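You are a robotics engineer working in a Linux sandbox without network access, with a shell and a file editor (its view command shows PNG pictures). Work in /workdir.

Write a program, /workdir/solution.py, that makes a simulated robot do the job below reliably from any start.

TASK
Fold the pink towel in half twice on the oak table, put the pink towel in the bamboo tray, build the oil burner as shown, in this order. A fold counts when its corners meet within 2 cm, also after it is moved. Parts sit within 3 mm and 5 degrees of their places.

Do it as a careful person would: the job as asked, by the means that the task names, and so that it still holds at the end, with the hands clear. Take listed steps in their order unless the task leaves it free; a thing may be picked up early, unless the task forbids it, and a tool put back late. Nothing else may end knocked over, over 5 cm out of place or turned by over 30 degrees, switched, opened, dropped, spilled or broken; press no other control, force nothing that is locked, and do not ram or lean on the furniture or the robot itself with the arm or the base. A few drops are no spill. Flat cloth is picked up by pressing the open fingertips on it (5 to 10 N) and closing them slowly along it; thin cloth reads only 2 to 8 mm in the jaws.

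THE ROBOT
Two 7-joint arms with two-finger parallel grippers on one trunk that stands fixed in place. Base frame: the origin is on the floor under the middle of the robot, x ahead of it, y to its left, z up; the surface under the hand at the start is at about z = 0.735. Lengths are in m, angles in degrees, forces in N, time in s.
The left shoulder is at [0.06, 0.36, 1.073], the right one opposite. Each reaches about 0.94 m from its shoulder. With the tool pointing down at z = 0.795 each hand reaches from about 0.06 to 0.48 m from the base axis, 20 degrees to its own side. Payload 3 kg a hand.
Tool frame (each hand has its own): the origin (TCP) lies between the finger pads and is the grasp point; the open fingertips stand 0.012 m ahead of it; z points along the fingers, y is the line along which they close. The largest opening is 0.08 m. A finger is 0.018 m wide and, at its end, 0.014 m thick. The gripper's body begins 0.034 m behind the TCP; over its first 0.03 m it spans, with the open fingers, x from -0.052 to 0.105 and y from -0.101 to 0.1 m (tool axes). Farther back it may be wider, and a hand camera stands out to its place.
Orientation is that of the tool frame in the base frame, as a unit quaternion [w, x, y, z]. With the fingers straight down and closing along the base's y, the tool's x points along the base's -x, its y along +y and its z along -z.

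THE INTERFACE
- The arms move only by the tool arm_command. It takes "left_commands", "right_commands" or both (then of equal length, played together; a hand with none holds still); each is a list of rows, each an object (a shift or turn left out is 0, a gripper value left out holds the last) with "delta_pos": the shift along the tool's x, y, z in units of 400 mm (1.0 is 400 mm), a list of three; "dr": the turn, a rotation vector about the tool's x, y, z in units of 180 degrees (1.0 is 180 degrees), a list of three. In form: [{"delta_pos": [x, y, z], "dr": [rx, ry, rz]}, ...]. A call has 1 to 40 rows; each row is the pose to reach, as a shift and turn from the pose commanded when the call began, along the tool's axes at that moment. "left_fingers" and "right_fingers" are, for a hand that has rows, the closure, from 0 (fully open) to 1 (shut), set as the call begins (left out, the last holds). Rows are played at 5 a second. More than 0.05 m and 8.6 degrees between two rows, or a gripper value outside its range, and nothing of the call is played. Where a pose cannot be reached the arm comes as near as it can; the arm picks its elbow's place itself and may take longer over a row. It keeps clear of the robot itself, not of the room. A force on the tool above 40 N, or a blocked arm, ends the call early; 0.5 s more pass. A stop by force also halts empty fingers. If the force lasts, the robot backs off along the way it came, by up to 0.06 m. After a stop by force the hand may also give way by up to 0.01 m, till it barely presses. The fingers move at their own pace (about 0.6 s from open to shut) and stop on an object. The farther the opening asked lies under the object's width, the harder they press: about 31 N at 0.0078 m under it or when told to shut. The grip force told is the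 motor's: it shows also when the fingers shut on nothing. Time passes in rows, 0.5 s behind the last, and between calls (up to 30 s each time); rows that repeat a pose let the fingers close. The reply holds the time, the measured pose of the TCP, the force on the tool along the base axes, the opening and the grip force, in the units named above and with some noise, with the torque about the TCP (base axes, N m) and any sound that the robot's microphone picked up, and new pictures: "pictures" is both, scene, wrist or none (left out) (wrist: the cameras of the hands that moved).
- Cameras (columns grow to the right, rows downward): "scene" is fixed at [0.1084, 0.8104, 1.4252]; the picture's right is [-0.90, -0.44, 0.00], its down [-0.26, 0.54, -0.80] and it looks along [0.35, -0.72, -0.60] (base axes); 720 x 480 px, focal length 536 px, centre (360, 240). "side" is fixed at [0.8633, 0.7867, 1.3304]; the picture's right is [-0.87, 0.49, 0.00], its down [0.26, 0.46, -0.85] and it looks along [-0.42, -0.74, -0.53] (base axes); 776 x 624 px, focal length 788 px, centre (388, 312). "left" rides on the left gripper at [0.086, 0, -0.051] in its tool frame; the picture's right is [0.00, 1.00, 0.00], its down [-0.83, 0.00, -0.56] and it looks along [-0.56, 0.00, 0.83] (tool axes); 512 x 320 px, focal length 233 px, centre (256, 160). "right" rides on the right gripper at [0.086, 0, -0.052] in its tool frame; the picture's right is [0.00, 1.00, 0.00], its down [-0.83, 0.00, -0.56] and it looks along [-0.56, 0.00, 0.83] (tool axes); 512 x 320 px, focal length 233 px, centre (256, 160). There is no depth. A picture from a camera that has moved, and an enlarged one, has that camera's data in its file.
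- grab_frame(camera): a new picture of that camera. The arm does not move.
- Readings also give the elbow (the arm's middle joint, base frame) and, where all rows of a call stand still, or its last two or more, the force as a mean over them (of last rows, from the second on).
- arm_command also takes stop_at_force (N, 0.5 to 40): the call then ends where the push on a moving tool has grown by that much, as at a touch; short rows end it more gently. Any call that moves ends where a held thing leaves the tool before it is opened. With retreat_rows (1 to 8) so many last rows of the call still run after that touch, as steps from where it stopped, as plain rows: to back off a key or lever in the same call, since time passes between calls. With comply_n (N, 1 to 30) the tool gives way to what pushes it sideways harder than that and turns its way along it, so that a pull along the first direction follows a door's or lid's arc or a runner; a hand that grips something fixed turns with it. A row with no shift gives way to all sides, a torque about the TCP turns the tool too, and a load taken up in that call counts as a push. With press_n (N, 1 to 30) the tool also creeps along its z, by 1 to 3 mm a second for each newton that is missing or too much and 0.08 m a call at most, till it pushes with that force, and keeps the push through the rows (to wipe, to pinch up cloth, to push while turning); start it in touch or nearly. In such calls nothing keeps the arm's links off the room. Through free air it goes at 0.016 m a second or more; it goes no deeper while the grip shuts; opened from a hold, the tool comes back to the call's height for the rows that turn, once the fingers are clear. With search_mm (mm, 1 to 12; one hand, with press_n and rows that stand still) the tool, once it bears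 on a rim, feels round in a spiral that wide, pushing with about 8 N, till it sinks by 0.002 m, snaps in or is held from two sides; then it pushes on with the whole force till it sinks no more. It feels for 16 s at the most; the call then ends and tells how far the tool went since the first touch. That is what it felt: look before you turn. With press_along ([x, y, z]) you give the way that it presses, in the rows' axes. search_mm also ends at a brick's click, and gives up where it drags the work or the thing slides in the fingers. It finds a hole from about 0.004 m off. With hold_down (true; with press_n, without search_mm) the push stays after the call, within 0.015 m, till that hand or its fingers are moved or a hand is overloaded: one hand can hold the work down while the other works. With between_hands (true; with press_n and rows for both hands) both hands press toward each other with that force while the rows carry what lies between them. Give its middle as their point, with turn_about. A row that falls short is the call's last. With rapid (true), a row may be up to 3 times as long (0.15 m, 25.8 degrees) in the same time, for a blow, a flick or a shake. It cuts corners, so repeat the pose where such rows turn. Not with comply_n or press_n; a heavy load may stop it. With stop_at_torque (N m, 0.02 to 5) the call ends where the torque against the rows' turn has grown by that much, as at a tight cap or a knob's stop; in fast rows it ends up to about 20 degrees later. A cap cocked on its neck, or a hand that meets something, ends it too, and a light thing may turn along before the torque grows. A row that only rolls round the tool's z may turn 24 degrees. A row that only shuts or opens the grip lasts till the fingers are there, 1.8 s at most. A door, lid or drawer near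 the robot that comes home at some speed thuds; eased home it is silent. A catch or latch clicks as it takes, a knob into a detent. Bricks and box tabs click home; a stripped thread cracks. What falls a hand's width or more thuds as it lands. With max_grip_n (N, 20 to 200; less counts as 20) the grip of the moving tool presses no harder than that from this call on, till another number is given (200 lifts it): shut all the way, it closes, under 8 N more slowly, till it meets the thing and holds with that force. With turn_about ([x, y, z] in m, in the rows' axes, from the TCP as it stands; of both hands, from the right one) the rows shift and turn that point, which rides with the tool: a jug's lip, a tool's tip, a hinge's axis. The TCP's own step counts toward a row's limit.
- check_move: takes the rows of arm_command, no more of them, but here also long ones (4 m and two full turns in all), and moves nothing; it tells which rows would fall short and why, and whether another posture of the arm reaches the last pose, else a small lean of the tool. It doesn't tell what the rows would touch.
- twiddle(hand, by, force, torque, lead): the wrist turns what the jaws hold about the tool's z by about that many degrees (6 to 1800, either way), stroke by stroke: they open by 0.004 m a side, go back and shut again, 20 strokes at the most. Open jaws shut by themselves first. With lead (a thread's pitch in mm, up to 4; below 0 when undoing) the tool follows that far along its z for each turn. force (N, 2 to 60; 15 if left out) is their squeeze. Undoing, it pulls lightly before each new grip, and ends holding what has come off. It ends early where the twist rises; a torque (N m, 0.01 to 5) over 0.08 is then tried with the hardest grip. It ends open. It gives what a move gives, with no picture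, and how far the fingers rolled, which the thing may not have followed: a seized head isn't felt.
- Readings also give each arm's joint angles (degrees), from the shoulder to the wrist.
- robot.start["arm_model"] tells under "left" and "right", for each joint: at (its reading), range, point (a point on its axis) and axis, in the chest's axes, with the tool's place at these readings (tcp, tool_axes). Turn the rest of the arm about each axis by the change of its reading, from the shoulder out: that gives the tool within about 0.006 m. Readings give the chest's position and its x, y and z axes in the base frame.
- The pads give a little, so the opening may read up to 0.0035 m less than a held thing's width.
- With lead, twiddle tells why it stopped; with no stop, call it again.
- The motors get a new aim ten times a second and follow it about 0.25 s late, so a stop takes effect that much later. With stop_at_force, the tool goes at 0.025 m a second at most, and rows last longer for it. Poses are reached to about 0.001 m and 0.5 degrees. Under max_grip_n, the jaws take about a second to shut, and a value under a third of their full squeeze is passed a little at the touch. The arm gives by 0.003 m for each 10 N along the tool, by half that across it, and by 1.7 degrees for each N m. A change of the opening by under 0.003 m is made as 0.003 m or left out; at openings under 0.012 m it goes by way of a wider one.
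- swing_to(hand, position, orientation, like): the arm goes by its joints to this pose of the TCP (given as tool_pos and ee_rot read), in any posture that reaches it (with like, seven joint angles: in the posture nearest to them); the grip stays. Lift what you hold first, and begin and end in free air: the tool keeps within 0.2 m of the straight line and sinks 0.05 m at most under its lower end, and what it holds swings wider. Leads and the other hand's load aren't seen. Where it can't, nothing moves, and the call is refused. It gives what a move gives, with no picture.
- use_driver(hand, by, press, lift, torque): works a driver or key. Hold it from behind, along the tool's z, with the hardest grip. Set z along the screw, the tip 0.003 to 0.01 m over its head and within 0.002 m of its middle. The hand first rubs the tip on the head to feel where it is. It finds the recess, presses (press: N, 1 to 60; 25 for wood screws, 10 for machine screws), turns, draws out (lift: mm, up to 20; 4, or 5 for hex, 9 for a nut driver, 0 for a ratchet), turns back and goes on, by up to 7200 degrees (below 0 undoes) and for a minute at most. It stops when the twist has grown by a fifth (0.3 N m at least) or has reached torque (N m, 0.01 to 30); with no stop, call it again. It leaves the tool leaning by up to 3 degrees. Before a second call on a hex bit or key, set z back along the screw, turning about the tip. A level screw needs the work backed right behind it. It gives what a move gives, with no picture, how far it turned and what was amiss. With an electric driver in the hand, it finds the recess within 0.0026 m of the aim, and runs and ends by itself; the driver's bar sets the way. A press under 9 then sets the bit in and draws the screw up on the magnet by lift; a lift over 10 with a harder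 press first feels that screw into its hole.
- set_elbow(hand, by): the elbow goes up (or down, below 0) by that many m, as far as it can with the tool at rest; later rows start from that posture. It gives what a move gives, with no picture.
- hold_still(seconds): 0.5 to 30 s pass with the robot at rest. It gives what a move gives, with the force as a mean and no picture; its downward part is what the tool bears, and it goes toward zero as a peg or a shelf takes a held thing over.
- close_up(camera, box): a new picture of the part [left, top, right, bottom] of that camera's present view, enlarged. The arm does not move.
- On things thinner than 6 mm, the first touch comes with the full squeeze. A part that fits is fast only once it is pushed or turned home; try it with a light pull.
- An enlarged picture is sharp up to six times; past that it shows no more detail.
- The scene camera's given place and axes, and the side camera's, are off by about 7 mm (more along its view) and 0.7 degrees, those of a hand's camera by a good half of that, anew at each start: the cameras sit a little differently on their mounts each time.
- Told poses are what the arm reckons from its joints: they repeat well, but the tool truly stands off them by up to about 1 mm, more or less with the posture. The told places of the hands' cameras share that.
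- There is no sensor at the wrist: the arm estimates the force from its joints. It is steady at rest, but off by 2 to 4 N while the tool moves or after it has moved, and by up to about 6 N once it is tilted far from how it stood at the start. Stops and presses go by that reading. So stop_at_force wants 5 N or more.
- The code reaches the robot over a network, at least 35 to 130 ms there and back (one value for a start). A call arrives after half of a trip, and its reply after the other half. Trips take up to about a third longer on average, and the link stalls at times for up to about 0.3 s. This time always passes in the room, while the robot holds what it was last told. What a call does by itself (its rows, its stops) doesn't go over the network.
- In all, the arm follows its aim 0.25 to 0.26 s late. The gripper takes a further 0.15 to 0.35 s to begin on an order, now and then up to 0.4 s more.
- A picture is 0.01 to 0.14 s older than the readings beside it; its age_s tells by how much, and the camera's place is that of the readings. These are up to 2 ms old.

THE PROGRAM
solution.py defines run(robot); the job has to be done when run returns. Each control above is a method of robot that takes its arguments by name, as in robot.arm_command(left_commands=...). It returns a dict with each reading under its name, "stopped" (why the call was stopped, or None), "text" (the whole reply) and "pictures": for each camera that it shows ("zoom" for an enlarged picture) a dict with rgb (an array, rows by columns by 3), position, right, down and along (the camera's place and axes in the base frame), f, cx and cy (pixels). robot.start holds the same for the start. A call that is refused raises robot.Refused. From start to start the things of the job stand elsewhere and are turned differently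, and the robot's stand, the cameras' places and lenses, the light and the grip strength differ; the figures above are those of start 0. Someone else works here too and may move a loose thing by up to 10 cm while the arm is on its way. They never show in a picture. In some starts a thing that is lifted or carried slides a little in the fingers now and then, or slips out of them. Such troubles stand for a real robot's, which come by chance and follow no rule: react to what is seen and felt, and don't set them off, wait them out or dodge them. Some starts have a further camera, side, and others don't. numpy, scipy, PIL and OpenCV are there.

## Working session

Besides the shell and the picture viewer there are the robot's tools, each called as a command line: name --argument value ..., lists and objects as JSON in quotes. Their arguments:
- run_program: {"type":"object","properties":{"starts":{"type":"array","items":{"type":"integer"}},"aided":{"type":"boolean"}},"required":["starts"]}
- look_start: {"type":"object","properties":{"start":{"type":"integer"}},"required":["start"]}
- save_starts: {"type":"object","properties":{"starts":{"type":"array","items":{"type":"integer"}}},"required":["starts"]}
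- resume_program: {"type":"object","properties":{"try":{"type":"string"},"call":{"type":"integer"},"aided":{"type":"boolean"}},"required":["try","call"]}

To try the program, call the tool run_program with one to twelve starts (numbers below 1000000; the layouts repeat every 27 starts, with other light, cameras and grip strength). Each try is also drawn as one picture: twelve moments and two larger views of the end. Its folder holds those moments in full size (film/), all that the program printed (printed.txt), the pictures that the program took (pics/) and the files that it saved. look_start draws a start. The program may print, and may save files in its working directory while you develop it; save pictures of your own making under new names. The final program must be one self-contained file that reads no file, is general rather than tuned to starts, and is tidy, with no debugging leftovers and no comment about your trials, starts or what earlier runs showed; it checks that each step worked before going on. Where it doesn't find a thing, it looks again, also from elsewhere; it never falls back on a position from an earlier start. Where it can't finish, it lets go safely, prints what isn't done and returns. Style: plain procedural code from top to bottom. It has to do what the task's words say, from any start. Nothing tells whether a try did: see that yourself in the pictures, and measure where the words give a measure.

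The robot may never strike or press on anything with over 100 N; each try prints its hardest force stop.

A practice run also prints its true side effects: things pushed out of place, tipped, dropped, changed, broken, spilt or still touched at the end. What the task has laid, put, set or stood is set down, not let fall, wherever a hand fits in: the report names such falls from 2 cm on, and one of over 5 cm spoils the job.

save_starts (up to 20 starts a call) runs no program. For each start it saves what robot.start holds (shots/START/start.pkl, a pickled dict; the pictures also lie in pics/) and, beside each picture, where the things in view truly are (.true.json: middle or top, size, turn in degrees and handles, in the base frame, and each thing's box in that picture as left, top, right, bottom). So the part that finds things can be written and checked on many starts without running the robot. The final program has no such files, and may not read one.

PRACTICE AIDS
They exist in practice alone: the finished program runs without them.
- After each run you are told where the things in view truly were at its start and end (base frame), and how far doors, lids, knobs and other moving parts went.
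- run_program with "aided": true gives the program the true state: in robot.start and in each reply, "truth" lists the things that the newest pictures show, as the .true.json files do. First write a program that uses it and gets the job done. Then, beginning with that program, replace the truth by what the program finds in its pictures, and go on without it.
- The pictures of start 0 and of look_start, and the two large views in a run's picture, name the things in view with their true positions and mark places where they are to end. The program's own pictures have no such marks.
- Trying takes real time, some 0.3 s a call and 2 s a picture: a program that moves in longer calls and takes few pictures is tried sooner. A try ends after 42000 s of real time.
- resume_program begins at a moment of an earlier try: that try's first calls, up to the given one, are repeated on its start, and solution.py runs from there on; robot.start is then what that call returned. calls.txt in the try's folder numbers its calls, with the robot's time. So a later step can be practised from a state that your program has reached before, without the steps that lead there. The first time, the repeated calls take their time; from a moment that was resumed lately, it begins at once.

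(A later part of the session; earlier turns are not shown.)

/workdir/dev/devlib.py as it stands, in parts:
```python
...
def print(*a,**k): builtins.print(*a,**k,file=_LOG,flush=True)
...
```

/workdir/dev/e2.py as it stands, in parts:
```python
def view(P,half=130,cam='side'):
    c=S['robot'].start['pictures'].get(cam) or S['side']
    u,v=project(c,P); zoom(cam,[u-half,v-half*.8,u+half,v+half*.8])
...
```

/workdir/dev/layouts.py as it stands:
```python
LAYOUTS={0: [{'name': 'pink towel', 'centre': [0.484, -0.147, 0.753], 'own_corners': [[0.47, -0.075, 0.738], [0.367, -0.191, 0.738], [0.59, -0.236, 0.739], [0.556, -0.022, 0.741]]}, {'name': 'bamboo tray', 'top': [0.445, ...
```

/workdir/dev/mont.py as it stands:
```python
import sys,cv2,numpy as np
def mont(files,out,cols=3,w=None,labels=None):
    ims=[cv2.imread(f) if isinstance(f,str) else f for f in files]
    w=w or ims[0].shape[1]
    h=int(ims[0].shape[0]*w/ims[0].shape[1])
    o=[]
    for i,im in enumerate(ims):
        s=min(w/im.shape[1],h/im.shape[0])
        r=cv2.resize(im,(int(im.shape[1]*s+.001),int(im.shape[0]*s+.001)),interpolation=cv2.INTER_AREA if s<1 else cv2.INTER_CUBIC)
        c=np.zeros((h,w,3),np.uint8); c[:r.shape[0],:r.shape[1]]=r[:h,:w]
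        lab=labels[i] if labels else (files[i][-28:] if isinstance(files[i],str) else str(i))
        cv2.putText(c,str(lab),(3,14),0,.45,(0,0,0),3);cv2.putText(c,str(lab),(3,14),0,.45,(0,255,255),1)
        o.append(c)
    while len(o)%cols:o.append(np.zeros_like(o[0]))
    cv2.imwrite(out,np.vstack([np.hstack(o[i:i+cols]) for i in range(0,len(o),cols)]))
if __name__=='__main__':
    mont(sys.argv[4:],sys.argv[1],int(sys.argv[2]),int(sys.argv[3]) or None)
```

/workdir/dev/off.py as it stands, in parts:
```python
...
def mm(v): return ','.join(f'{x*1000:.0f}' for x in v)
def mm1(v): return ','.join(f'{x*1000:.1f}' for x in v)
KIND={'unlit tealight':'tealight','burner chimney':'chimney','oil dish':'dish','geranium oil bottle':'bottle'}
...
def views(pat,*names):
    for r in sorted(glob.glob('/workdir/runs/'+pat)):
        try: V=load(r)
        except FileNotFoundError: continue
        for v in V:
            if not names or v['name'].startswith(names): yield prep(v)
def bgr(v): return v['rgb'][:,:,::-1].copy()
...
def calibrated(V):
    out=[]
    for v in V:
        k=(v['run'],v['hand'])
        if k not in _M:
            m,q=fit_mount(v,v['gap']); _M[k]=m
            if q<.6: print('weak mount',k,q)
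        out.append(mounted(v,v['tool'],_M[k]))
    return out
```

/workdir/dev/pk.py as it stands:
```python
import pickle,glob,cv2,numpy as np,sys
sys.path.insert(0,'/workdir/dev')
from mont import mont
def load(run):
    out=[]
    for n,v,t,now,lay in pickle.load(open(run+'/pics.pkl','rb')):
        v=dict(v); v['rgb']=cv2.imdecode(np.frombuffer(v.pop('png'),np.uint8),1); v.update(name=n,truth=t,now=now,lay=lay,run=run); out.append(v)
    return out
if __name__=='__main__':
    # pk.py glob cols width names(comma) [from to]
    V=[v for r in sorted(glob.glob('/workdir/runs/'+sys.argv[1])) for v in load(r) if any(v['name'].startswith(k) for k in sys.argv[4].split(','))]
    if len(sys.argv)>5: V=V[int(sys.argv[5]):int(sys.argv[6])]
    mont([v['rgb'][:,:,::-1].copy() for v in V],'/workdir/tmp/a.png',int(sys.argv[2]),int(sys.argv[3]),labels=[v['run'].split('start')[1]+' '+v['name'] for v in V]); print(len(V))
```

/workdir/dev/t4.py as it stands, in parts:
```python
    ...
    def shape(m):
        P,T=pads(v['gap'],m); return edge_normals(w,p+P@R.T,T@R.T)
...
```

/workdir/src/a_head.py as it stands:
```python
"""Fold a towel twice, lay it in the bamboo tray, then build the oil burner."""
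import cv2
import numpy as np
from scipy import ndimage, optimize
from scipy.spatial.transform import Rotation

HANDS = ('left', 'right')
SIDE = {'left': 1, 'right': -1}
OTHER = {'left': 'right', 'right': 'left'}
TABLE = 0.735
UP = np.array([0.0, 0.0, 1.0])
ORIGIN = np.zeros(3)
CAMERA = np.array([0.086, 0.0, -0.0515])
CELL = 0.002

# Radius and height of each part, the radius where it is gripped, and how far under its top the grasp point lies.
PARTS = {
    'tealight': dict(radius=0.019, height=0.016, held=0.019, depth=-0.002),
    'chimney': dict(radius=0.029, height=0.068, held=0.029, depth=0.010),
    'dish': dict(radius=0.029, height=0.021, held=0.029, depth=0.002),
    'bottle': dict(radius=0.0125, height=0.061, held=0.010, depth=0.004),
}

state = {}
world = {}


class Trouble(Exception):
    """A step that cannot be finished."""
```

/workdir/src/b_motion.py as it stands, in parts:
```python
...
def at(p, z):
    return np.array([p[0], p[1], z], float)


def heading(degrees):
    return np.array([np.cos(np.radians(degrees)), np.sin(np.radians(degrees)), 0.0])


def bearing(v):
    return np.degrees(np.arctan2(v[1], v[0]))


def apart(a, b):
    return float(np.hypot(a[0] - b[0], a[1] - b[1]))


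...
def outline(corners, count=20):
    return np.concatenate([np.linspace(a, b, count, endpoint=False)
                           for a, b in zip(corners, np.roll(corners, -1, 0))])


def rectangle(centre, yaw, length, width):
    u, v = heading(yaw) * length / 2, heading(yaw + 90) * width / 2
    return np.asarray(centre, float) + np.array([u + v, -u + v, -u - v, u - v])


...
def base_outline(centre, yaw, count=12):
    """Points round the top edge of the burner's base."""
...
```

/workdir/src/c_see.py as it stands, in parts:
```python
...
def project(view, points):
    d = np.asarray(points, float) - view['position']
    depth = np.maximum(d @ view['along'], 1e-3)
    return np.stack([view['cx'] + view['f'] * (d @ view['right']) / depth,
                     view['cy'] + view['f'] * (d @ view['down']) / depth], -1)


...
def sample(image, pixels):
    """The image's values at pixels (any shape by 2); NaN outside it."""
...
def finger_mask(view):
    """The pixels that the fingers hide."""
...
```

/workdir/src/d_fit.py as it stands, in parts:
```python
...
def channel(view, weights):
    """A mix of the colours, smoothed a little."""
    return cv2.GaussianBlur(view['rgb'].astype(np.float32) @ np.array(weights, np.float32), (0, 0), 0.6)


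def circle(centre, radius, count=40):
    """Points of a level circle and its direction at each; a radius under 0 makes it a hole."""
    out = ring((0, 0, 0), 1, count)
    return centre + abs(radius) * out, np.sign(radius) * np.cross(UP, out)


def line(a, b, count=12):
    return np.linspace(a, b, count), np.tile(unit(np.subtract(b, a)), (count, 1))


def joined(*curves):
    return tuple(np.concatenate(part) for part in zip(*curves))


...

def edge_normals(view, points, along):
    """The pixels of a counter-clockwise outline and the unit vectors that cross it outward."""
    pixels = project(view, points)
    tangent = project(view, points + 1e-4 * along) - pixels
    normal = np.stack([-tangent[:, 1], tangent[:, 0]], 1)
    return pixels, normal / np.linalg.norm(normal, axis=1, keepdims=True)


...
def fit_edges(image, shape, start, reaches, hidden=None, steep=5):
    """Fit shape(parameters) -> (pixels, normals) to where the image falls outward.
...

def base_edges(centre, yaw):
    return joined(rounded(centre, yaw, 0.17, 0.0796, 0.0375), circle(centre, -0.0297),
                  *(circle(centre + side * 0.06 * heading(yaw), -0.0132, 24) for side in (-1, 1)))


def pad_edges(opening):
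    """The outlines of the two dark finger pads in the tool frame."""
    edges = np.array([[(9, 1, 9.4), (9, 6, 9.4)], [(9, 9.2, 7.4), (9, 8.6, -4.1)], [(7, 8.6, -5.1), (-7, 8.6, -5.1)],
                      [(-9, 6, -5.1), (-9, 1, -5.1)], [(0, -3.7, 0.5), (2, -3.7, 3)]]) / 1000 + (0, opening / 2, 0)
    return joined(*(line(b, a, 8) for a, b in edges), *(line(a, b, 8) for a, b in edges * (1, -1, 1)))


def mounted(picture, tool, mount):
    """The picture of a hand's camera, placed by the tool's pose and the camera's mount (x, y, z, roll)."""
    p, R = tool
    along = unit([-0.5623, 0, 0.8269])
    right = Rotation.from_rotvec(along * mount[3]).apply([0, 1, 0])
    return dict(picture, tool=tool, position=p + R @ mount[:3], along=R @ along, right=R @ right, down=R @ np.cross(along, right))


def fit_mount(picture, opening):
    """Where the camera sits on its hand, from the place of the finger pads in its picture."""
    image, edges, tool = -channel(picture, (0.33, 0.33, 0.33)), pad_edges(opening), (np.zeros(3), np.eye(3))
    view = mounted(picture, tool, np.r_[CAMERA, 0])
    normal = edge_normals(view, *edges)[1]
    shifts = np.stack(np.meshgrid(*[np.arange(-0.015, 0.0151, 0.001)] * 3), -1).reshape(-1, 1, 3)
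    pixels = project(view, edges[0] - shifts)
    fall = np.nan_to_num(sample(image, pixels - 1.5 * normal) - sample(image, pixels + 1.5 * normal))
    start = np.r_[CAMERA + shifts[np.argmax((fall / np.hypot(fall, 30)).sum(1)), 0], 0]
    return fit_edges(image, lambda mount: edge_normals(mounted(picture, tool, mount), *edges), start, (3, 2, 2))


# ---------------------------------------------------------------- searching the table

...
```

View /workdir/tmp/a.png

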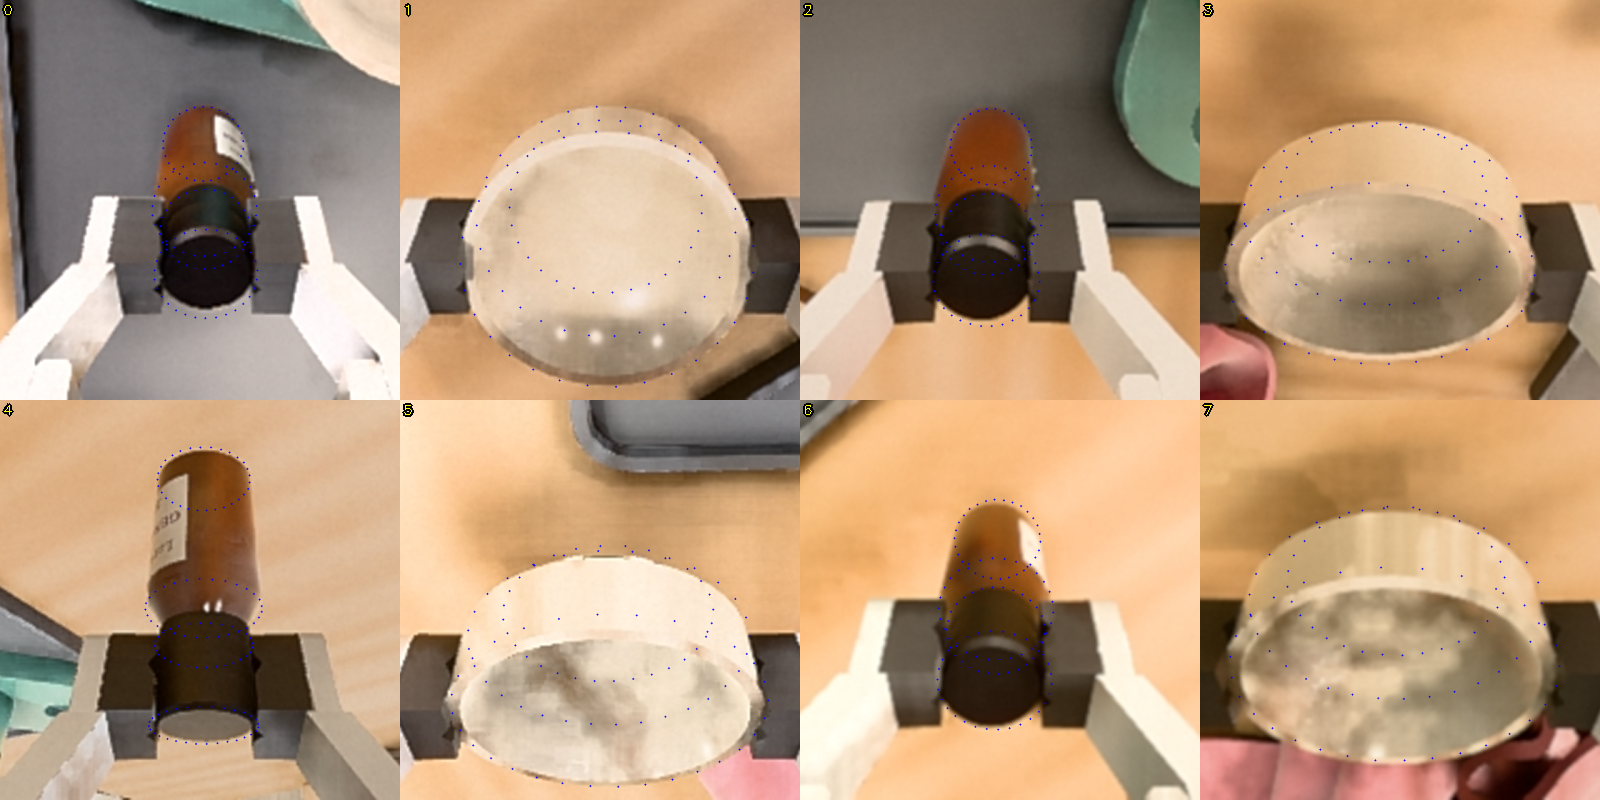

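```bash
cd /workdir && cat > src/e_find.py <<'E'
# ---------------------------------------------------------------- finding the burner's parts

def cylinder(foot, radius, low, high, eye):
    """The silhouette of an upright cylinder: the near arc of its foot, its two sides and the far arc of its top."""
    toward = bearing(eye - foot)
    half = np.degrees(np.arccos(min(radius / max(apart(eye, foot), 1e-6), 0.99)))
    near = np.array([heading(toward + angle) for angle in np.linspace(-half, half, 14)])
    far = np.array([heading(toward + angle) for angle in np.linspace(half, 360 - half, 20)])
    lower, upper = foot + UP * low + radius * near, foot + UP * high + radius * far
    count = 2 + int((high - low) / 0.004)
    return ((lower, np.cross(UP, near)), line(lower[-1], upper[0], count), line(upper[-1], lower[0], count),
            (upper, np.cross(UP, far)))


def part_edges(kind, foot, eye):
    if kind == 'tealight':
        return circle(foot + UP * 0.016, 0.019)
    if kind == 'dish':
        return joined(*cylinder(foot, 0.029, 0.0075, 0.021, eye))
    if kind == 'chimney':
        return joined(*cylinder(foot, 0.029, 0, 0.068, eye), circle(foot + UP * 0.068, -0.0248))
    return joined(*cylinder(foot, 0.0122, 0.0005, 0.033, eye)[:3], *cylinder(foot, 0.0095, 0.046, 0.061, eye)[1:])


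def fit_part(view, kind, foot, reach):
    """Fit an upright part within reach of a guess. Returns its foot and the share of its outline that is seen."""
    image, hidden = channel(view, PARTS[kind]['colour']), finger_mask(view)
    points, along = part_edges(kind, foot, view['position'])
    normal = edge_normals(view, points, along)[1]
    steps = np.arange(-reach, reach + 1e-4, 0.001)
    shifts = np.stack(np.meshgrid(steps, steps, [0.0]), -1).reshape(-1, 1, 3)
    pixels, shown = project(view, points + shifts), np.where(hidden, np.nan, image)
    fall = np.nan_to_num(sample(shown, pixels - 1.5 * normal) - sample(shown, pixels + 1.5 * normal))
    start = foot + shifts[np.argmax((fall / np.hypot(fall, 20)).sum(1)), 0]
    place, quality = fit_edges(image, lambda x: edge_normals(view, *part_edges(kind, at(x, foot[2]), view['position'])),
                               start[:2], (3, 2, 2), hidden)
    return at(place, foot[2]), quality


def fit_base(view, centre, yaw):
    place, quality = fit_edges(channel(view, TEAL), lambda x: edge_normals(view, *base_edges(at(x, centre[2]), x[2])),
                               [centre[0], centre[1], yaw], (6, 4, 3, 2, 2), finger_mask(view))
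    return at(place, centre[2]), place[2], quality
E
python3 - <<'E'
s=open('/workdir/src/a_head.py').read()
s=s.replace("""# Radius and height of each part, the radius where it is gripped, and how far under its top the grasp point lies.""","""TEAL = (-1.3, 2, 0)

# Radius and height of each part, the radius where it is gripped, how far under its top the grasp point lies,
# and the mix of red, green and blue in which it is brighter than its surroundings.""")
s=s.replace("depth=-0.002)","depth=-0.002, colour=(0, 0, 1))").replace("depth=0.010)","depth=0.010, colour=TEAL)").replace("depth=0.002)","depth=0.002, colour=(0, 0, 1))").replace("depth=0.004)","depth=0.004, colour=(0, -0.5, -0.5))")
s=s.replace("CELL = 0.002\n\nTEAL","CELL = 0.002\nTEAL")
open('/workdir/src/a_head.py','w').write(s)
E
cat > dev/t8.py <<'E'
import sys,pickle,time,warnings; sys.path.insert(0,'/workdir/dev'); warnings.simplefilter('ignore')
from off import *
rng=np.random.default_rng(0); R={}; bad=[]
for s in range(12):
    V=calibrated(list(views(f'017_start{s}')))
    for v in V:
        if not v['name'].startswith(('pre ','after ','at ')): continue
        st,k=v['name'].split(); T=[t for t in v['truth'] if KIND.get(t['name'])==k]
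        if not T: continue
        t=min(T,key=lambda t:apart(t['centre'],v['tool'][0])); f=at(t['centre'],t['foot_top_z'][0])
        if t['tilt']>5: continue
        t0=time.time(); p,q=fit_part(v,k,f+at(rng.uniform(-.008,.008,2),0),.014); e=(v['tool'][1].T@(p-f))[:2]*1000
        R.setdefault((st,k),[]).append((*e,q))
        if np.hypot(*e)>2 or q<.5:
            im=bgr(v); [cv2.circle(im,tuple(u.astype(int)),0,(255,0,0),-1) for u in project(v,part_edges(k,p,v['position'])[0])]; c=np.clip(project(v,f+UP*.02),(100,100),(412,220)).astype(int); bad.append((im[c[1]-100:c[1]+100,c[0]-100:c[0]+100],f'{s} {st} {e.round(1)} {q:.2f}'))
for k,a in sorted(R.items()):
    a=np.array(a); print(k,len(a),'mean',a[:,:2].mean(0).round(1),'std',a[:,:2].std(0).round(1),'max',np.hypot(a[:,0],a[:,1]).max().round(1),'q',np.sort(a[:,2])[[0,1,len(a)//2]].round(2))
print(time.time()-t0,len(bad))
mont([b[0] for b in bad[:18]],'tmp/a.png',6,260,labels=[b[1] for b in bad[:18]])
E
python3 dev/t8.py
```

```text
('after', 'bottle') 23 mean [-2.7 -0.3] std [4.  0.6] max 10.1 q [0.2  0.28 0.5 ]
('after', 'chimney') 11 mean [ 0.  -0.1] std [0.8 0.5] max 1.9 q [0.84 0.85 0.87]
('after', 'dish') 12 mean [0. 0.] std [0.5 0.4] max 1.1 q [0.73 0.82 0.98]
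('after', 'tealight') 12 mean [-0.4 -0.1] std [0.8 0.5] max 1.8 q [0.98 1.   1.  ]
('at', 'bottle') 23 mean [-1.3 -0.2] std [4.9 0.7] max 14.4 q [0.25 0.31 0.45]
('at', 'chimney') 12 mean [-0.1  0.3] std [0.5 0.5] max 1.3 q [0.57 0.57 0.69]
('at', 'dish') 12 mean [ 0.1 -0.1] std [0.7 0.5] max 2.1 q [0.48 0.68 0.86]
('at', 'tealight') 12 mean [-0.4  0.1] std [0.7 0.4] max 1.6 q [0.75 0.78 0.95]
('pre', 'bottle') 24 mean [-0.4  0. ] std [2.7 0.4] max 8.9 q [0.34 0.38 0.56]
('pre', 'chimney') 12 mean [-0.   0.3] std [0.6 0.4] max 1.4 q [0.83 0.85 0.91]
('pre', 'dish') 12 mean [-0.1 -0.1] std [0.7 0.4] max 2.3 q [0.55 0.86 0.98]
('pre', 'tealight') 14 mean [-0.1  0.8] std [1.  2.1] max 8.4 q [0.98 0.98 1.  ]
0.04778122901916504 40
```

View /workdir/tmp/a.png

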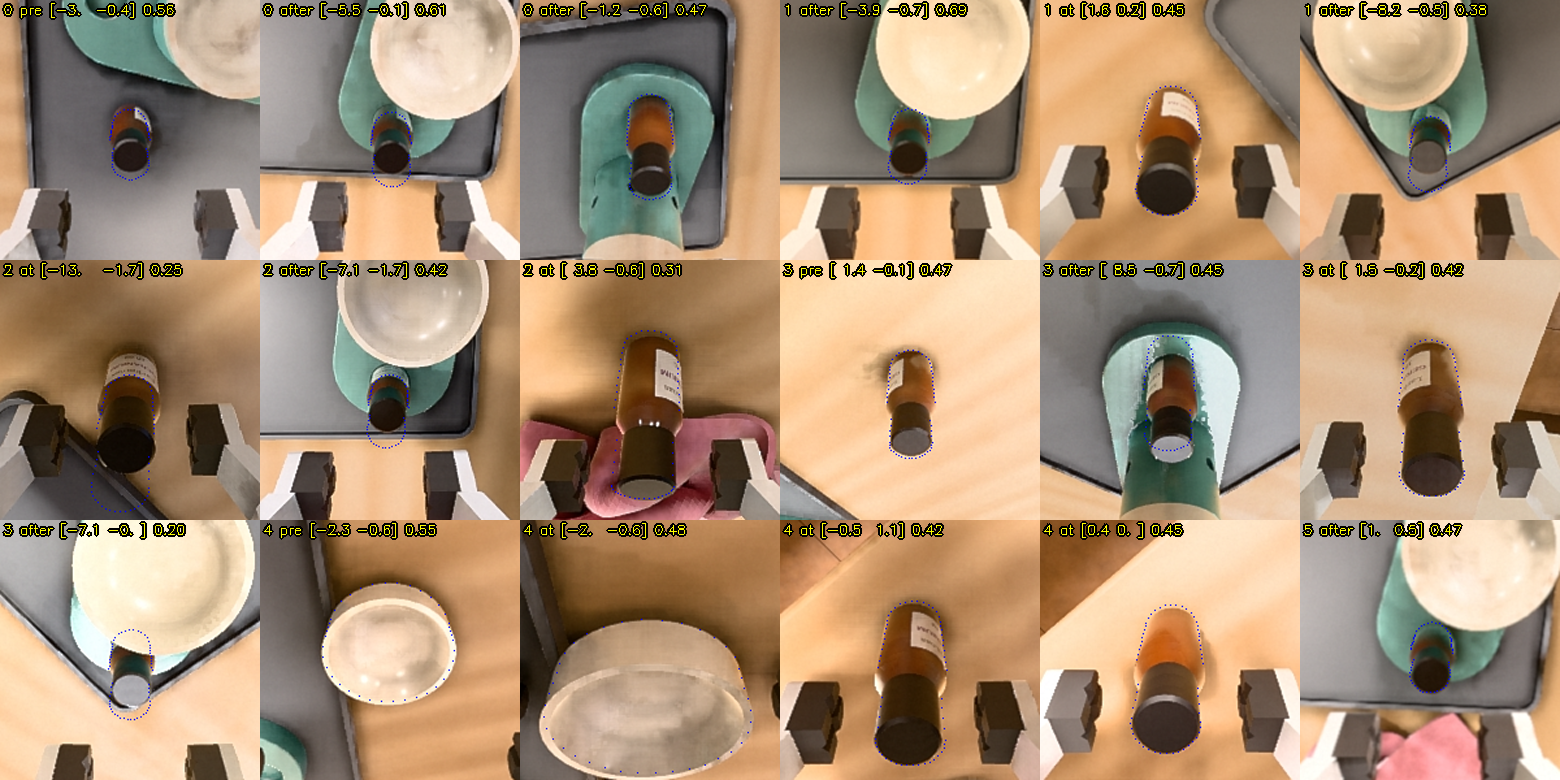

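```bash
cd /workdir && cat > dev/t8.py <<'E'
import sys,pickle,time,warnings; sys.path.insert(0,'/workdir/dev'); warnings.simplefilter('ignore')
from off import *
def edges2(kind,foot,eye):
    if kind=='bottle': return joined(*cylinder(foot,.0122,.0005,.033,eye)[:3],*cylinder(foot,.0095,.045,.061,eye)[1:3],circle(foot+UP*.061,.0094,50))
    if kind=='dish': return joined(*cylinder(foot, 0.029, 0.0075, 0.021, eye)[:3],circle(foot+UP*.021,.0288))
    return part_edges(kind,foot,eye)
def fit2(view,kind,foot,reach,c=.15):
    image=np.log(cv2.GaussianBlur(view['rgb'].astype(np.float32),(0,0),.6)+25); image[finger_mask(view)]=np.nan
    for step,span,d in ((.001,reach,1.5),(.00025,.0015,.8)):
        points,along=edges2(kind,foot,view['position']); normal=edge_normals(view,points,along)[1]
        steps=np.arange(-span,span+1e-5,step); shifts=np.stack(np.meshgrid(steps,steps,[0.]),-1).reshape(-1,1,3); px=project(view,points+shifts)
        diff=np.nan_to_num(np.linalg.norm(sample(image,px-d*normal)-sample(image,px+d*normal),axis=-1))
        t=np.stack([normal[:,1],-normal[:,0]],1)
        side=np.nan_to_num(np.linalg.norm(sample(image,px-d*t)-sample(image,px+d*t),axis=-1))
        sc=((diff-side)/np.hypot(np.hypot(diff,side),c)).mean(1); foot=foot+shifts[np.argmax(sc),0]
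    return foot,sc.max()
rng=np.random.default_rng(0); R={}; bad=[]
for s in range(12):
    V=calibrated(list(views(f'017_start{s}')))
    for v in V:
        if not v['name'].startswith(('pre ','after ','at ')): continue
        st,k=v['name'].split(); T=[t for t in v['truth'] if KIND.get(t['name'])==k]
        if not T: continue
        t=min(T,key=lambda t:apart(t['centre'],v['tool'][0])); f=at(t['centre'],t['foot_top_z'][0])
        if t['tilt']>5: continue
        t0=time.time(); p,q=fit2(v,k,f+at(rng.uniform(-.008,.008,2),0),.014); e=(v['tool'][1].T@(p-f))[:2]*1000
        q0=fit2(v,k,f+v['tool'][1][:,1]*.05,.014)[1]
        R.setdefault((st,k),[]).append((*e,q,q0))
        if np.hypot(*e)>2:
            im=bgr(v); [cv2.circle(im,tuple(u.astype(int)),0,(255,0,0),-1) for u in project(v,edges2(k,p,v['position'])[0])]; c=np.clip(project(v,f+UP*.02),(100,100),(412,220)).astype(int); bad.append((im[c[1]-100:c[1]+100,c[0]-100:c[0]+100],f'{s} {st} {e.round(1)} {q:.2f}'))
for k,a in sorted(R.items()):
    a=np.array(a); print(k,len(a),'mean',a[:,:2].mean(0).round(1),'std',a[:,:2].std(0).round(1),'max',np.hypot(a[:,0],a[:,1]).max().round(1),'q',np.sort(a[:,2])[[0,1,len(a)//2]].round(2),'false',a[:,3].max().round(2))
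print(time.time()-t0,len(bad))
mont([b[0] for b in bad[:18]],'tmp/a.png',6,260,labels=[b[1] for b in bad[:18]])
E
python3 dev/t8.py
```

```text
('after', 'bottle') 23 mean [ 0.1 -0.1] std [0.8 0.4] max 1.6 q [0.4  0.44 0.6 ] false 0.18
('after', 'chimney') 11 mean [ 0.1 -0.2] std [0.7 0.6] max 1.5 q [0.67 0.69 0.72] false 0.2
('after', 'dish') 12 mean [-0.   0.1] std [0.5 0.4] max 1.0 q [0.57 0.59 0.72] false 0.19
('after', 'tealight') 12 mean [-0.3 -0.1] std [0.9 0.5] max 2.0 q [0.83 0.86 0.9 ] false 0.34
('at', 'bottle') 23 mean [ 1.  -0.1] std [0.7 0.5] max 3.1 q [0.55 0.56 0.64] false 0.18
('at', 'chimney') 12 mean [-0.1  0.3] std [0.5 0.5] max 1.5 q [0.51 0.51 0.62] false 0.15
('at', 'dish') 12 mean [-0.3 -0.3] std [1.3 0.9] max 5.1 q [0.51 0.51 0.71] false 0.2
('at', 'tealight') 12 mean [-0.4  0.1] std [0.6 0.4] max 1.5 q [0.67 0.75 0.84] false 0.18
('pre', 'bottle') 24 mean [ 0.6 -0. ] std [1.  0.6] max 2.7 q [0.5  0.59 0.7 ] false 0.33
('pre', 'chimney') 12 mean [0.1 0.3] std [0.8 0.5] max 1.8 q [0.66 0.67 0.74] false 0.3
('pre', 'dish') 12 mean [-0.1 -0. ] std [0.7 0.5] max 2.1 q [0.67 0.69 0.79] false 0.24
('pre', 'tealight') 14 mean [-0.1  0.8] std [0.9 2.1] max 8.4 q [0.75 0.8  0.89] false 0.31
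0.03191971778869629 7
```

```bash
cd /workdir && cp src/d_fit.py tmp/d_fit_old.py && python3 - <<'E'
s=open('/workdir/src/d_fit.py').read()
a=s.index('def edge_normals'); b=s.index('def base_edges')
s=s[:a]+'''def cylinder(foot, radius, low, high, eye):
    """What is seen of an upright cylinder: the near arc of its foot, its two sides and its top."""
    toward = bearing(eye - foot)
    half = np.degrees(np.arccos(min(radius / max(apart(eye, foot), 1e-6), 0.99)))
    near = np.array([heading(toward + angle) for angle in np.linspace(-half, half, 14)])
    arc, count = foot + UP * low + radius * near, 2 + int((high - low) / 0.004)
    return [(arc, np.cross(UP, near)), *(line(p, p + UP * (high - low), count) for p in arc[[0, -1]]),
            circle(foot + UP * high, radius)]


def tones(view):
    """The picture on a log scale, with NaN where the fingers hide it."""
    image = np.log(cv2.GaussianBlur(view['rgb'].astype(np.float32), (0, 0), 0.6) + 25)
    if 'gap' in view:
        image[finger_mask(view)] = np.nan
    return image


def edge_score(view, image, edges, span, shifts=ORIGIN):
    """How well the picture's edges follow the curves (0 to 1), for each shift of them."""
    points, along = edges
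    tangent = project(view, points + 1e-4 * along) - project(view, points)
    tangent *= span / np.linalg.norm(tangent, axis=1, keepdims=True)
    pixels = project(view, points + shifts)
    across, beside = (np.nan_to_num(np.linalg.norm(sample(image, pixels - d) - sample(image, pixels + d), axis=-1))
                      for d in (tangent[:, ::-1] * (1, -1), tangent))
    return ((across - beside) / np.sqrt(across ** 2 + beside ** 2 + 0.15 ** 2)).mean(-1)


def shift_grid(reach, rise=0.0):
    steps, levels = np.arange(-reach, reach + 1e-5, 0.001), np.arange(-rise, rise + 1e-5, 0.001)
    return np.stack(np.meshgrid(steps, steps, levels), -1).reshape(-1, 1, 3)


def climb(score, start, steps):
    """The parameters near start with the best score, and that score."""
    best = optimize.minimize(lambda x: -score(start + x * steps), np.zeros(len(steps)), method='Nelder-Mead', options=dict(
        initial_simplex=np.vstack([np.zeros(len(steps)), np.eye(len(steps))]), xatol=0.03, fatol=1e-3))
    return start + best.x * steps, -best.fun


def fit_shape(view, shape, place, reach, yaws=(0,)):
    """Fit shape(place, yaw) to a picture, within reach of a place. Returns the place, the yaw and the score."""
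    image, shifts = tones(view), shift_grid(reach)
    scores = np.array([edge_score(view, image, shape(place, yaw), 1.5, shifts) for yaw in yaws])
    turn, shift = np.unravel_index(np.argmax(scores), scores.shape)
    best, score = climb(lambda x: edge_score(view, image, shape(at(x, place[2]), x[2]), 0.8),
                        at(place + shifts[shift, 0], yaws[turn]), np.array([0.0007, 0.0007, 0.7]))
    return at(best, place[2]), best[2], score


def part_edges(kind, foot, eye):
    if kind == 'tealight':
        return circle(foot + UP * 0.016, 0.019)
    if kind == 'dish':
        return joined(*cylinder(foot, 0.0288, 0.0075, 0.021, eye))
    if kind == 'chimney':
        return joined(*cylinder(foot, 0.029, 0, 0.068, eye), circle(foot + UP * 0.068, 0.0248))
    return joined(*cylinder(foot, 0.0122, 0.0005, 0.033, eye)[:3], *cylinder(foot, 0.0094, 0.045, 0.0603, eye)[1:])


def fit_part(view, kind, foot, reach):
    foot, _, score = fit_shape(view, lambda place, yaw: part_edges(kind, place, view['position']), foot, reach)
    return foot, score


'''+s[b:]
a=s.index('def fit_mount'); b=s.index('# ---------------------------------------------------------------- searching')
s=s[:a]+'''def fit_mount(picture, opening):
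    """Where the camera sits on its hand, from the place of the finger pads in its picture, and the fit's score."""
    image, edges, tool = tones(picture), pad_edges(opening), (ORIGIN, np.eye(3))
    shifts = shift_grid(0.014, 0.014)
    scores = edge_score(mounted(picture, tool, np.r_[CAMERA, 0]), image, edges, 1.5, shifts)
    return climb(lambda mount: edge_score(mounted(picture, tool, mount), image, edges, 0.8),
                 np.r_[CAMERA - shifts[np.argmax(scores), 0], 0], np.array([0.0005, 0.0005, 0.0005, 0.005]))


'''+s[b:]
open('/workdir/src/d_fit.py','w').write(s)
s=open('/workdir/dev/off.py').read()
s=s.replace("m,q=fit_mount(v,v['gap'])","m,q=fit_mount({k:x for k,x in v.items() if k!='gap'},v['gap'])").replace('q<.6','q<.4')
open('/workdir/dev/off.py','w').write(s)
E
rm src/e_find.py
cat > dev/t8.py <<'E'
import sys,pickle,time,warnings; sys.path.insert(0,'/workdir/dev'); warnings.simplefilter('ignore')
from off import *
rng=np.random.default_rng(0); R={}
for s in range(12):
    V0=list(views(f'017_start{s}')); t0=time.time()
    M=[fit_mount({k:x for k,x in v.items() if k!='gap'},v['gap']) for v in V0 if v['hand']=='left' and v['name'] in('survey','parts')]
    print(s,mm1(np.mean([m[0] for m in M],0)),'ptp',mm1(np.ptp([m[0] for m in M],axis=0)),np.round([m[1] for m in M],2),round((time.time()-t0)/6,2))
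    V=calibrated(V0)
    for v in V:
        if not v['name'].startswith(('pre ','after ','over ')): continue
        st,k=v['name'].split(); T=[t for t in v['truth'] if KIND.get(t['name'])==k]; B=[t for t in v['truth'] if t['name']=='burner base']
        if st!='pre' and B:
            f=at(B[0]['centre'],.753); p,y,q=fit_shape(v,base_edges,f+at(rng.uniform(-.006,.006,2),0),.01,B[0]['yaw']+rng.uniform(-3,3)+np.arange(-6,7,3)); e=(v['tool'][1].T@(p-f))[:2]*1000
            R.setdefault(('base '+st,k),[]).append((*e,q,abs(y-B[0]['yaw'])))
        if not T or st=='over': continue
        t=min(T,key=lambda t:apart(t['centre'],v['tool'][0])); f=at(t['centre'],t['foot_top_z'][0])
        if t['tilt']>5: continue
        p,q=fit_part(v,k,f+at(rng.uniform(-.008,.008,2),0),.014); e=(v['tool'][1].T@(p-f))[:2]*1000
        q0=fit_part(v,k,f+v['tool'][1][:,1]*.05,.014)[1]
        R.setdefault((st,k),[]).append((*e,q,q0))
for k,a in sorted(R.items()):
    a=np.array(a); print(k,len(a),'mean',a[:,:2].mean(0).round(1),'std',a[:,:2].std(0).round(1),'max',np.hypot(a[:,0],a[:,1]).max().round(1),'q',np.sort(a[:,2])[[0,1,len(a)//2]].round(2),'false',a[:,3].max().round(2))
E
python3 dev/t8.py
```

```text
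0 91.8,-1.3,-60.3,2.7 ptp 0.3,0.1,0.2,2.6 [0.91 0.92 0.91 0.92 0.9  0.89] 0.23
1 89.2,3.7,-56.9,3.4 ptp 0.1,0.2,0.3,6.4 [0.88 0.86 0.9  0.91 0.89 0.89] 0.24
2 90.4,6.4,-58.8,3.4 ptp 0.3,0.2,0.3,3.5 [0.88 0.89 0.86 0.88 0.85 0.87] 0.26
3 91.9,-1.0,-51.5,0.4 ptp 0.4,0.2,0.2,2.8 [0.9  0.91 0.89 0.89 0.87 0.87] 0.25
4 83.2,3.3,-48.4,1.0 ptp 0.4,0.2,0.3,1.6 [0.83 0.83 0.83 0.83 0.84 0.85] 0.22
5 81.5,2.2,-53.5,-5.2 ptp 0.4,0.5,0.2,5.9 [0.85 0.87 0.88 0.88 0.87 0.87] 0.23
6 88.4,-2.7,-54.2,1.9 ptp 0.4,0.3,0.2,4.8 [0.87 0.89 0.83 0.88 0.88 0.89] 0.23
7 84.3,3.9,-47.8,0.8 ptp 0.3,0.3,0.3,5.0 [0.86 0.87 0.87 0.85 0.84 0.86] 0.25
8 84.1,1.3,-53.3,-4.6 ptp 0.4,0.2,0.1,6.3 [0.9  0.9  0.87 0.88 0.88 0.87] 0.25
9 81.7,-1.0,-51.6,-0.4 ptp 0.2,0.2,0.2,2.8 [0.83 0.88 0.85 0.86 0.88 0.87] 0.24
10 85.9,-0.9,-51.0,-0.1 ptp 0.8,0.2,0.3,2.5 [0.89 0.9  0.87 0.87 0.9  0.82] 0.23
11 90.3,-0.2,-60.8,4.3 ptp 0.6,0.2,0.3,4.5 [0.89 0.88 0.88 0.91 0.88 0.88] 0.25
('after', 'bottle') 23 mean [-0.4 -0.1] std [0.9 0.5] max 2.1 q [0.42 0.43 0.63] false 0.17
('after', 'chimney') 11 mean [ 0.  -0.1] std [0.7 0.6] max 1.5 q [0.65 0.66 0.71] false 0.18
('after', 'dish') 12 mean [0.1 0.1] std [0.5 0.3] max 1.1 q [0.57 0.6  0.72] false 0.19
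('after', 'tealight') 12 mean [-0.2 -0. ] std [0.9 0.5] max 1.6 q [0.84 0.87 0.91] false 0.35
('base after', 'bottle') 23 mean [-0.1  0.1] std [1.7 0.6] max 6.1 q [0.24 0.25 0.35] false 1.02
('base after', 'chimney') 11 mean [ 0.4 -0.3] std [0.8 0.4] max 2.0 q [0.58 0.62 0.67] false 1.13
('base after', 'dish') 12 mean [ 0.3 -0.2] std [1.  0.5] max 1.8 q [0.48 0.55 0.63] false 0.54
('base after', 'tealight') 12 mean [0.1 0. ] std [0.6 0.4] max 1.4 q [0.69 0.76 0.84] false 0.69
('base over', 'bottle') 23 mean [-0.7  0.3] std [1.9 1.6] max 8.5 q [0.11 0.15 0.23] false 5.44
('base over', 'chimney') 12 mean [ 0.6 -0.7] std [1.2 2.3] max 9.2 q [0.07 0.51 0.6 ] false 2.67
('base over', 'dish') 12 mean [0.4 0.2] std [0.8 0.5] max 2.0 q [0.44 0.55 0.64] false 0.75
('base over', 'tealight') 12 mean [ 0.2 -0. ] std [0.5 0.5] max 1.2 q [0.55 0.58 0.66] false 1.0
('pre', 'bottle') 24 mean [ 0.1 -0.1] std [0.8 0.5] max 1.7 q [0.53 0.6  0.71] false 0.35
('pre', 'chimney') 12 mean [0.1 0.4] std [0.7 0.5] max 2.0 q [0.67 0.67 0.74] false 0.27
('pre', 'dish') 12 mean [-0.1  0. ] std [0.7 0.5] max 1.9 q [0.67 0.68 0.79] false 0.25
('pre', 'tealight') 14 mean [-0.1  0.9] std [1.  2.1] max 8.5 q [0.76 0.8  0.9 ] false 0.29
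```

```bash
cd /workdir && python3 dev/pk.py '018_*' 6 320 heap,laid,half,fold1,fold2 0 36
```

```text
24
```

View /workdir/tmp/a.png

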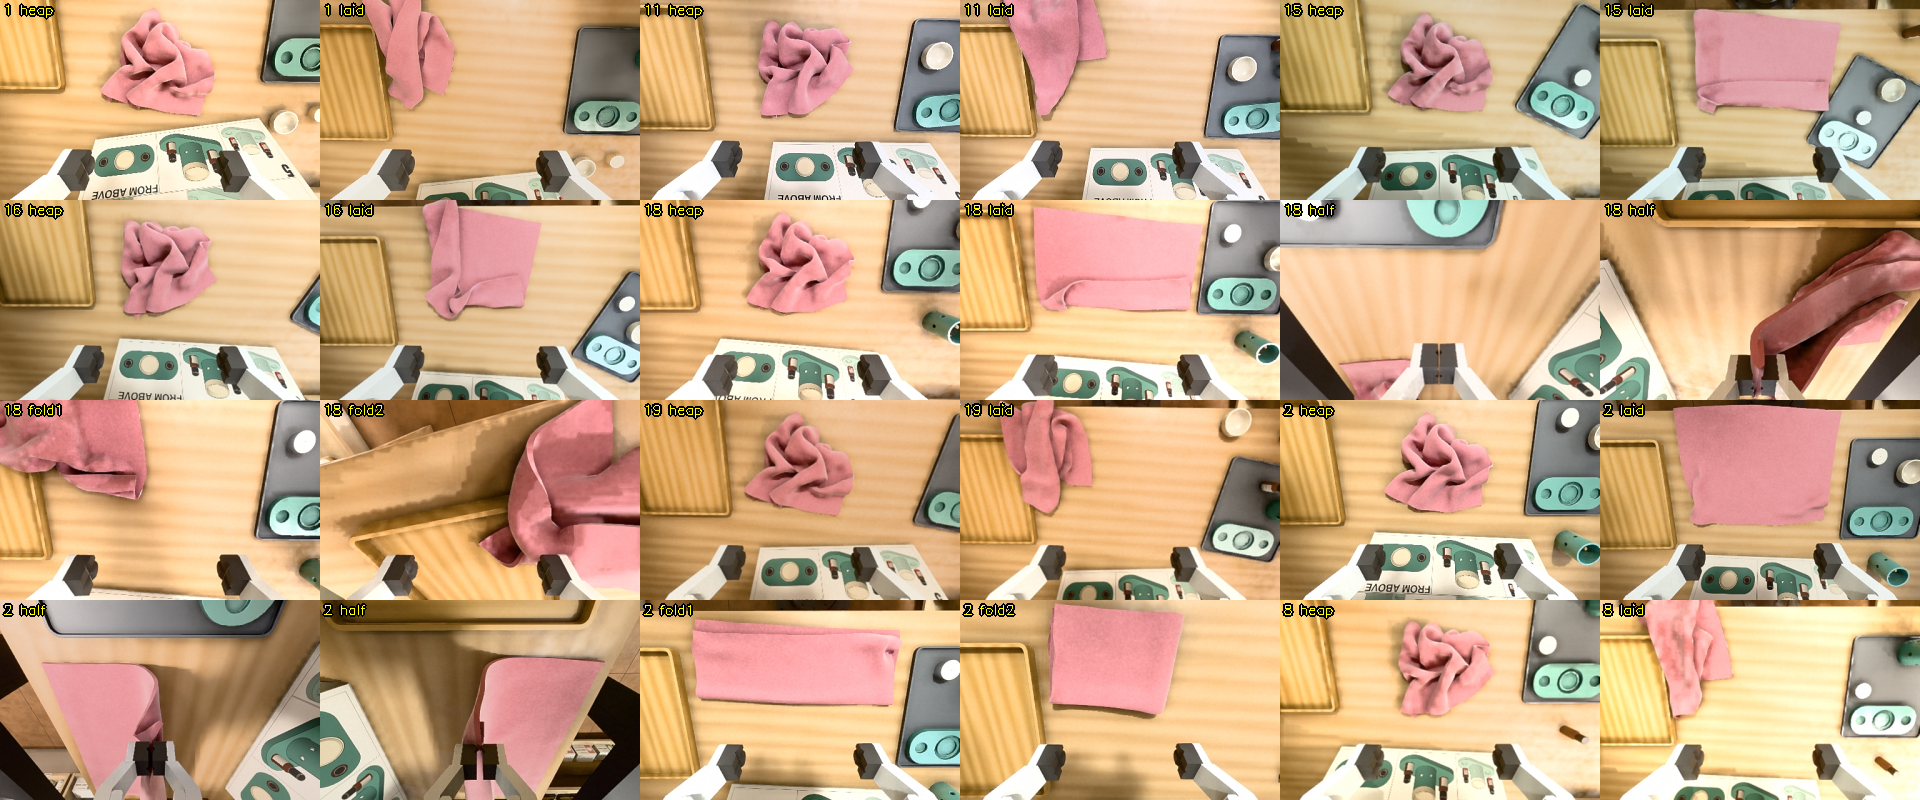

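```bash
cd /workdir && cat > dev/t9.py <<'E'
import sys; sys.path.insert(0,'/workdir/dev')
from off import *
import json
for n in range(27):
    L=LAYOUTS[n]; g=lambda k:[t for t in L if t['name']==k]
    b=np.array(g('bamboo tray')[0].get('top') or g('bamboo tray')[0]['centre']); f=b[0]-.2; m=b[1]+.345; yb=b[1]+.115
    t=g('burner parts tray')[0]; tr=outline(rectangle(t['centre'],t['yaw']+90,.27,.22),80)
    y0=yb+.04; xe=max(f+.025,.06+np.sqrt(max(0,.315**2-(y0+.02+.36)**2))-.01,.06+np.sqrt(max(0,.315**2-(y0+.374-.36)**2))-.01)
    gp=lambda d:tr[tr[:,0]<xe+d,1].min(initial=9)-yb
    lf=g('oil burner leaflet'); lf=(lf[0]['centre'][0]-.0965-f,lf[0]['centre'][1]-m) if lf else (9,9)
    tw=g('pink towel')[0]; bs=g('burner base')[0]; bo=base_outline(np.array(bs['centre']),bs['yaw'])
    print(n,'f,m',mm([f,m]),'xe',mm([xe-f]),'gap@.03,.09,.16,.3',mm([min(gp(d),.999) for d in (.03,.09,.16,.3)]),'base',mm(bo[np.argmin(bo[:,1])][:2]-[xe,yb]),'leaf',mm(lf),'towel',mm(np.array(tw['centre'][:2])-[f,yb]))
E
python3 dev/t9.py
```

```text
0 f,m 245,-90 xe 104 gap@.03,.09,.16,.3 999,464,462,457 base 268,473 leaf 450,-82 towel 239,173
1 f,m 245,10 xe 73 gap@.03,.09,.16,.3 465,465,465,465 base 190,480 leaf 444,51 towel 291,224
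2 f,m 345,-90 xe 25 gap@.03,.09,.16,.3 999,465,465,465 base 237,480 leaf 382,47 towel 205,246
3 f,m 445,-40 xe 25 gap@.03,.09,.16,.3 999,429,418,396 base 281,443 leaf 9000,9000 towel 219,217
4 f,m 445,-90 xe 25 gap@.03,.09,.16,.3 999,454,429,381 base 265,412 leaf 442,-8 towel 212,197
5 f,m 345,-90 xe 25 gap@.03,.09,.16,.3 999,397,381,352 base 281,371 leaf 446,97 towel 231,238
6 f,m 345,-90 xe 25 gap@.03,.09,.16,.3 999,476,358,358 base 312,446 leaf 451,-7 towel 250,195
7 f,m 245,10 xe 73 gap@.03,.09,.16,.3 465,465,465,465 base 190,480 leaf 436,132 towel 316,190
8 f,m 295,-40 xe 32 gap@.03,.09,.16,.3 465,465,465,465 base 230,480 leaf 456,-35 towel 236,259
9 f,m 295,-90 xe 54 gap@.03,.09,.16,.3 999,382,381,378 base 295,393 leaf 452,-98 towel 256,248
10 f,m 345,10 xe 25 gap@.03,.09,.16,.3 999,465,465,465 base 192,520 leaf 391,54 towel 208,211
11 f,m 295,-90 xe 54 gap@.03,.09,.16,.3 475,474,473,471 base 237,510 leaf 384,132 towel 184,222
12 f,m 395,-40 xe 25 gap@.03,.09,.16,.3 999,397,388,371 base 265,390 leaf 392,-119 towel 250,175
13 f,m 445,-90 xe 25 gap@.03,.09,.16,.3 999,460,460,460 base 258,486 leaf 9000,9000 towel 215,175
14 f,m 295,60 xe 48 gap@.03,.09,.16,.3 999,347,347,347 base 271,366 leaf 447,56 towel 298,228
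15 f,m 395,-40 xe 25 gap@.03,.09,.16,.3 999,468,435,370 base 280,399 leaf 454,-3 towel 233,173
16 f,m 345,-90 xe 25 gap@.03,.09,.16,.3 999,999,587,521 base 325,528 leaf 448,28 towel 246,164
17 f,m 345,-90 xe 25 gap@.03,.09,.16,.3 999,465,465,465 base 237,480 leaf 411,-72 towel 195,233
18 f,m 245,-40 xe 82 gap@.03,.09,.16,.3 445,444,443,442 base 168,458 leaf 446,8 towel 246,244
19 f,m 295,-40 xe 32 gap@.03,.09,.16,.3 999,516,504,479 base 284,497 leaf 432,52 towel 225,178
20 f,m 345,-90 xe 25 gap@.03,.09,.16,.3 999,549,473,473 base 305,528 leaf 422,-64 towel 290,219
21 f,m 295,-90 xe 54 gap@.03,.09,.16,.3 465,465,465,465 base 209,480 leaf 421,32 towel 228,271
22 f,m 445,-90 xe 25 gap@.03,.09,.16,.3 999,398,398,398 base 259,428 leaf 9000,9000 towel 230,176
23 f,m 345,-90 xe 25 gap@.03,.09,.16,.3 999,465,465,465 base 237,480 leaf 444,60 towel 292,162
24 f,m 245,-90 xe 104 gap@.03,.09,.16,.3 465,465,465,465 base 159,480 leaf 410,51 towel 327,211
25 f,m 245,10 xe 73 gap@.03,.09,.16,.3 999,512,496,463 base 285,481 leaf 390,-116 towel 295,219
26 f,m 395,-40 xe 25 gap@.03,.09,.16,.3 999,999,440,415 base 325,427 leaf 384,-78 towel 271,227
```

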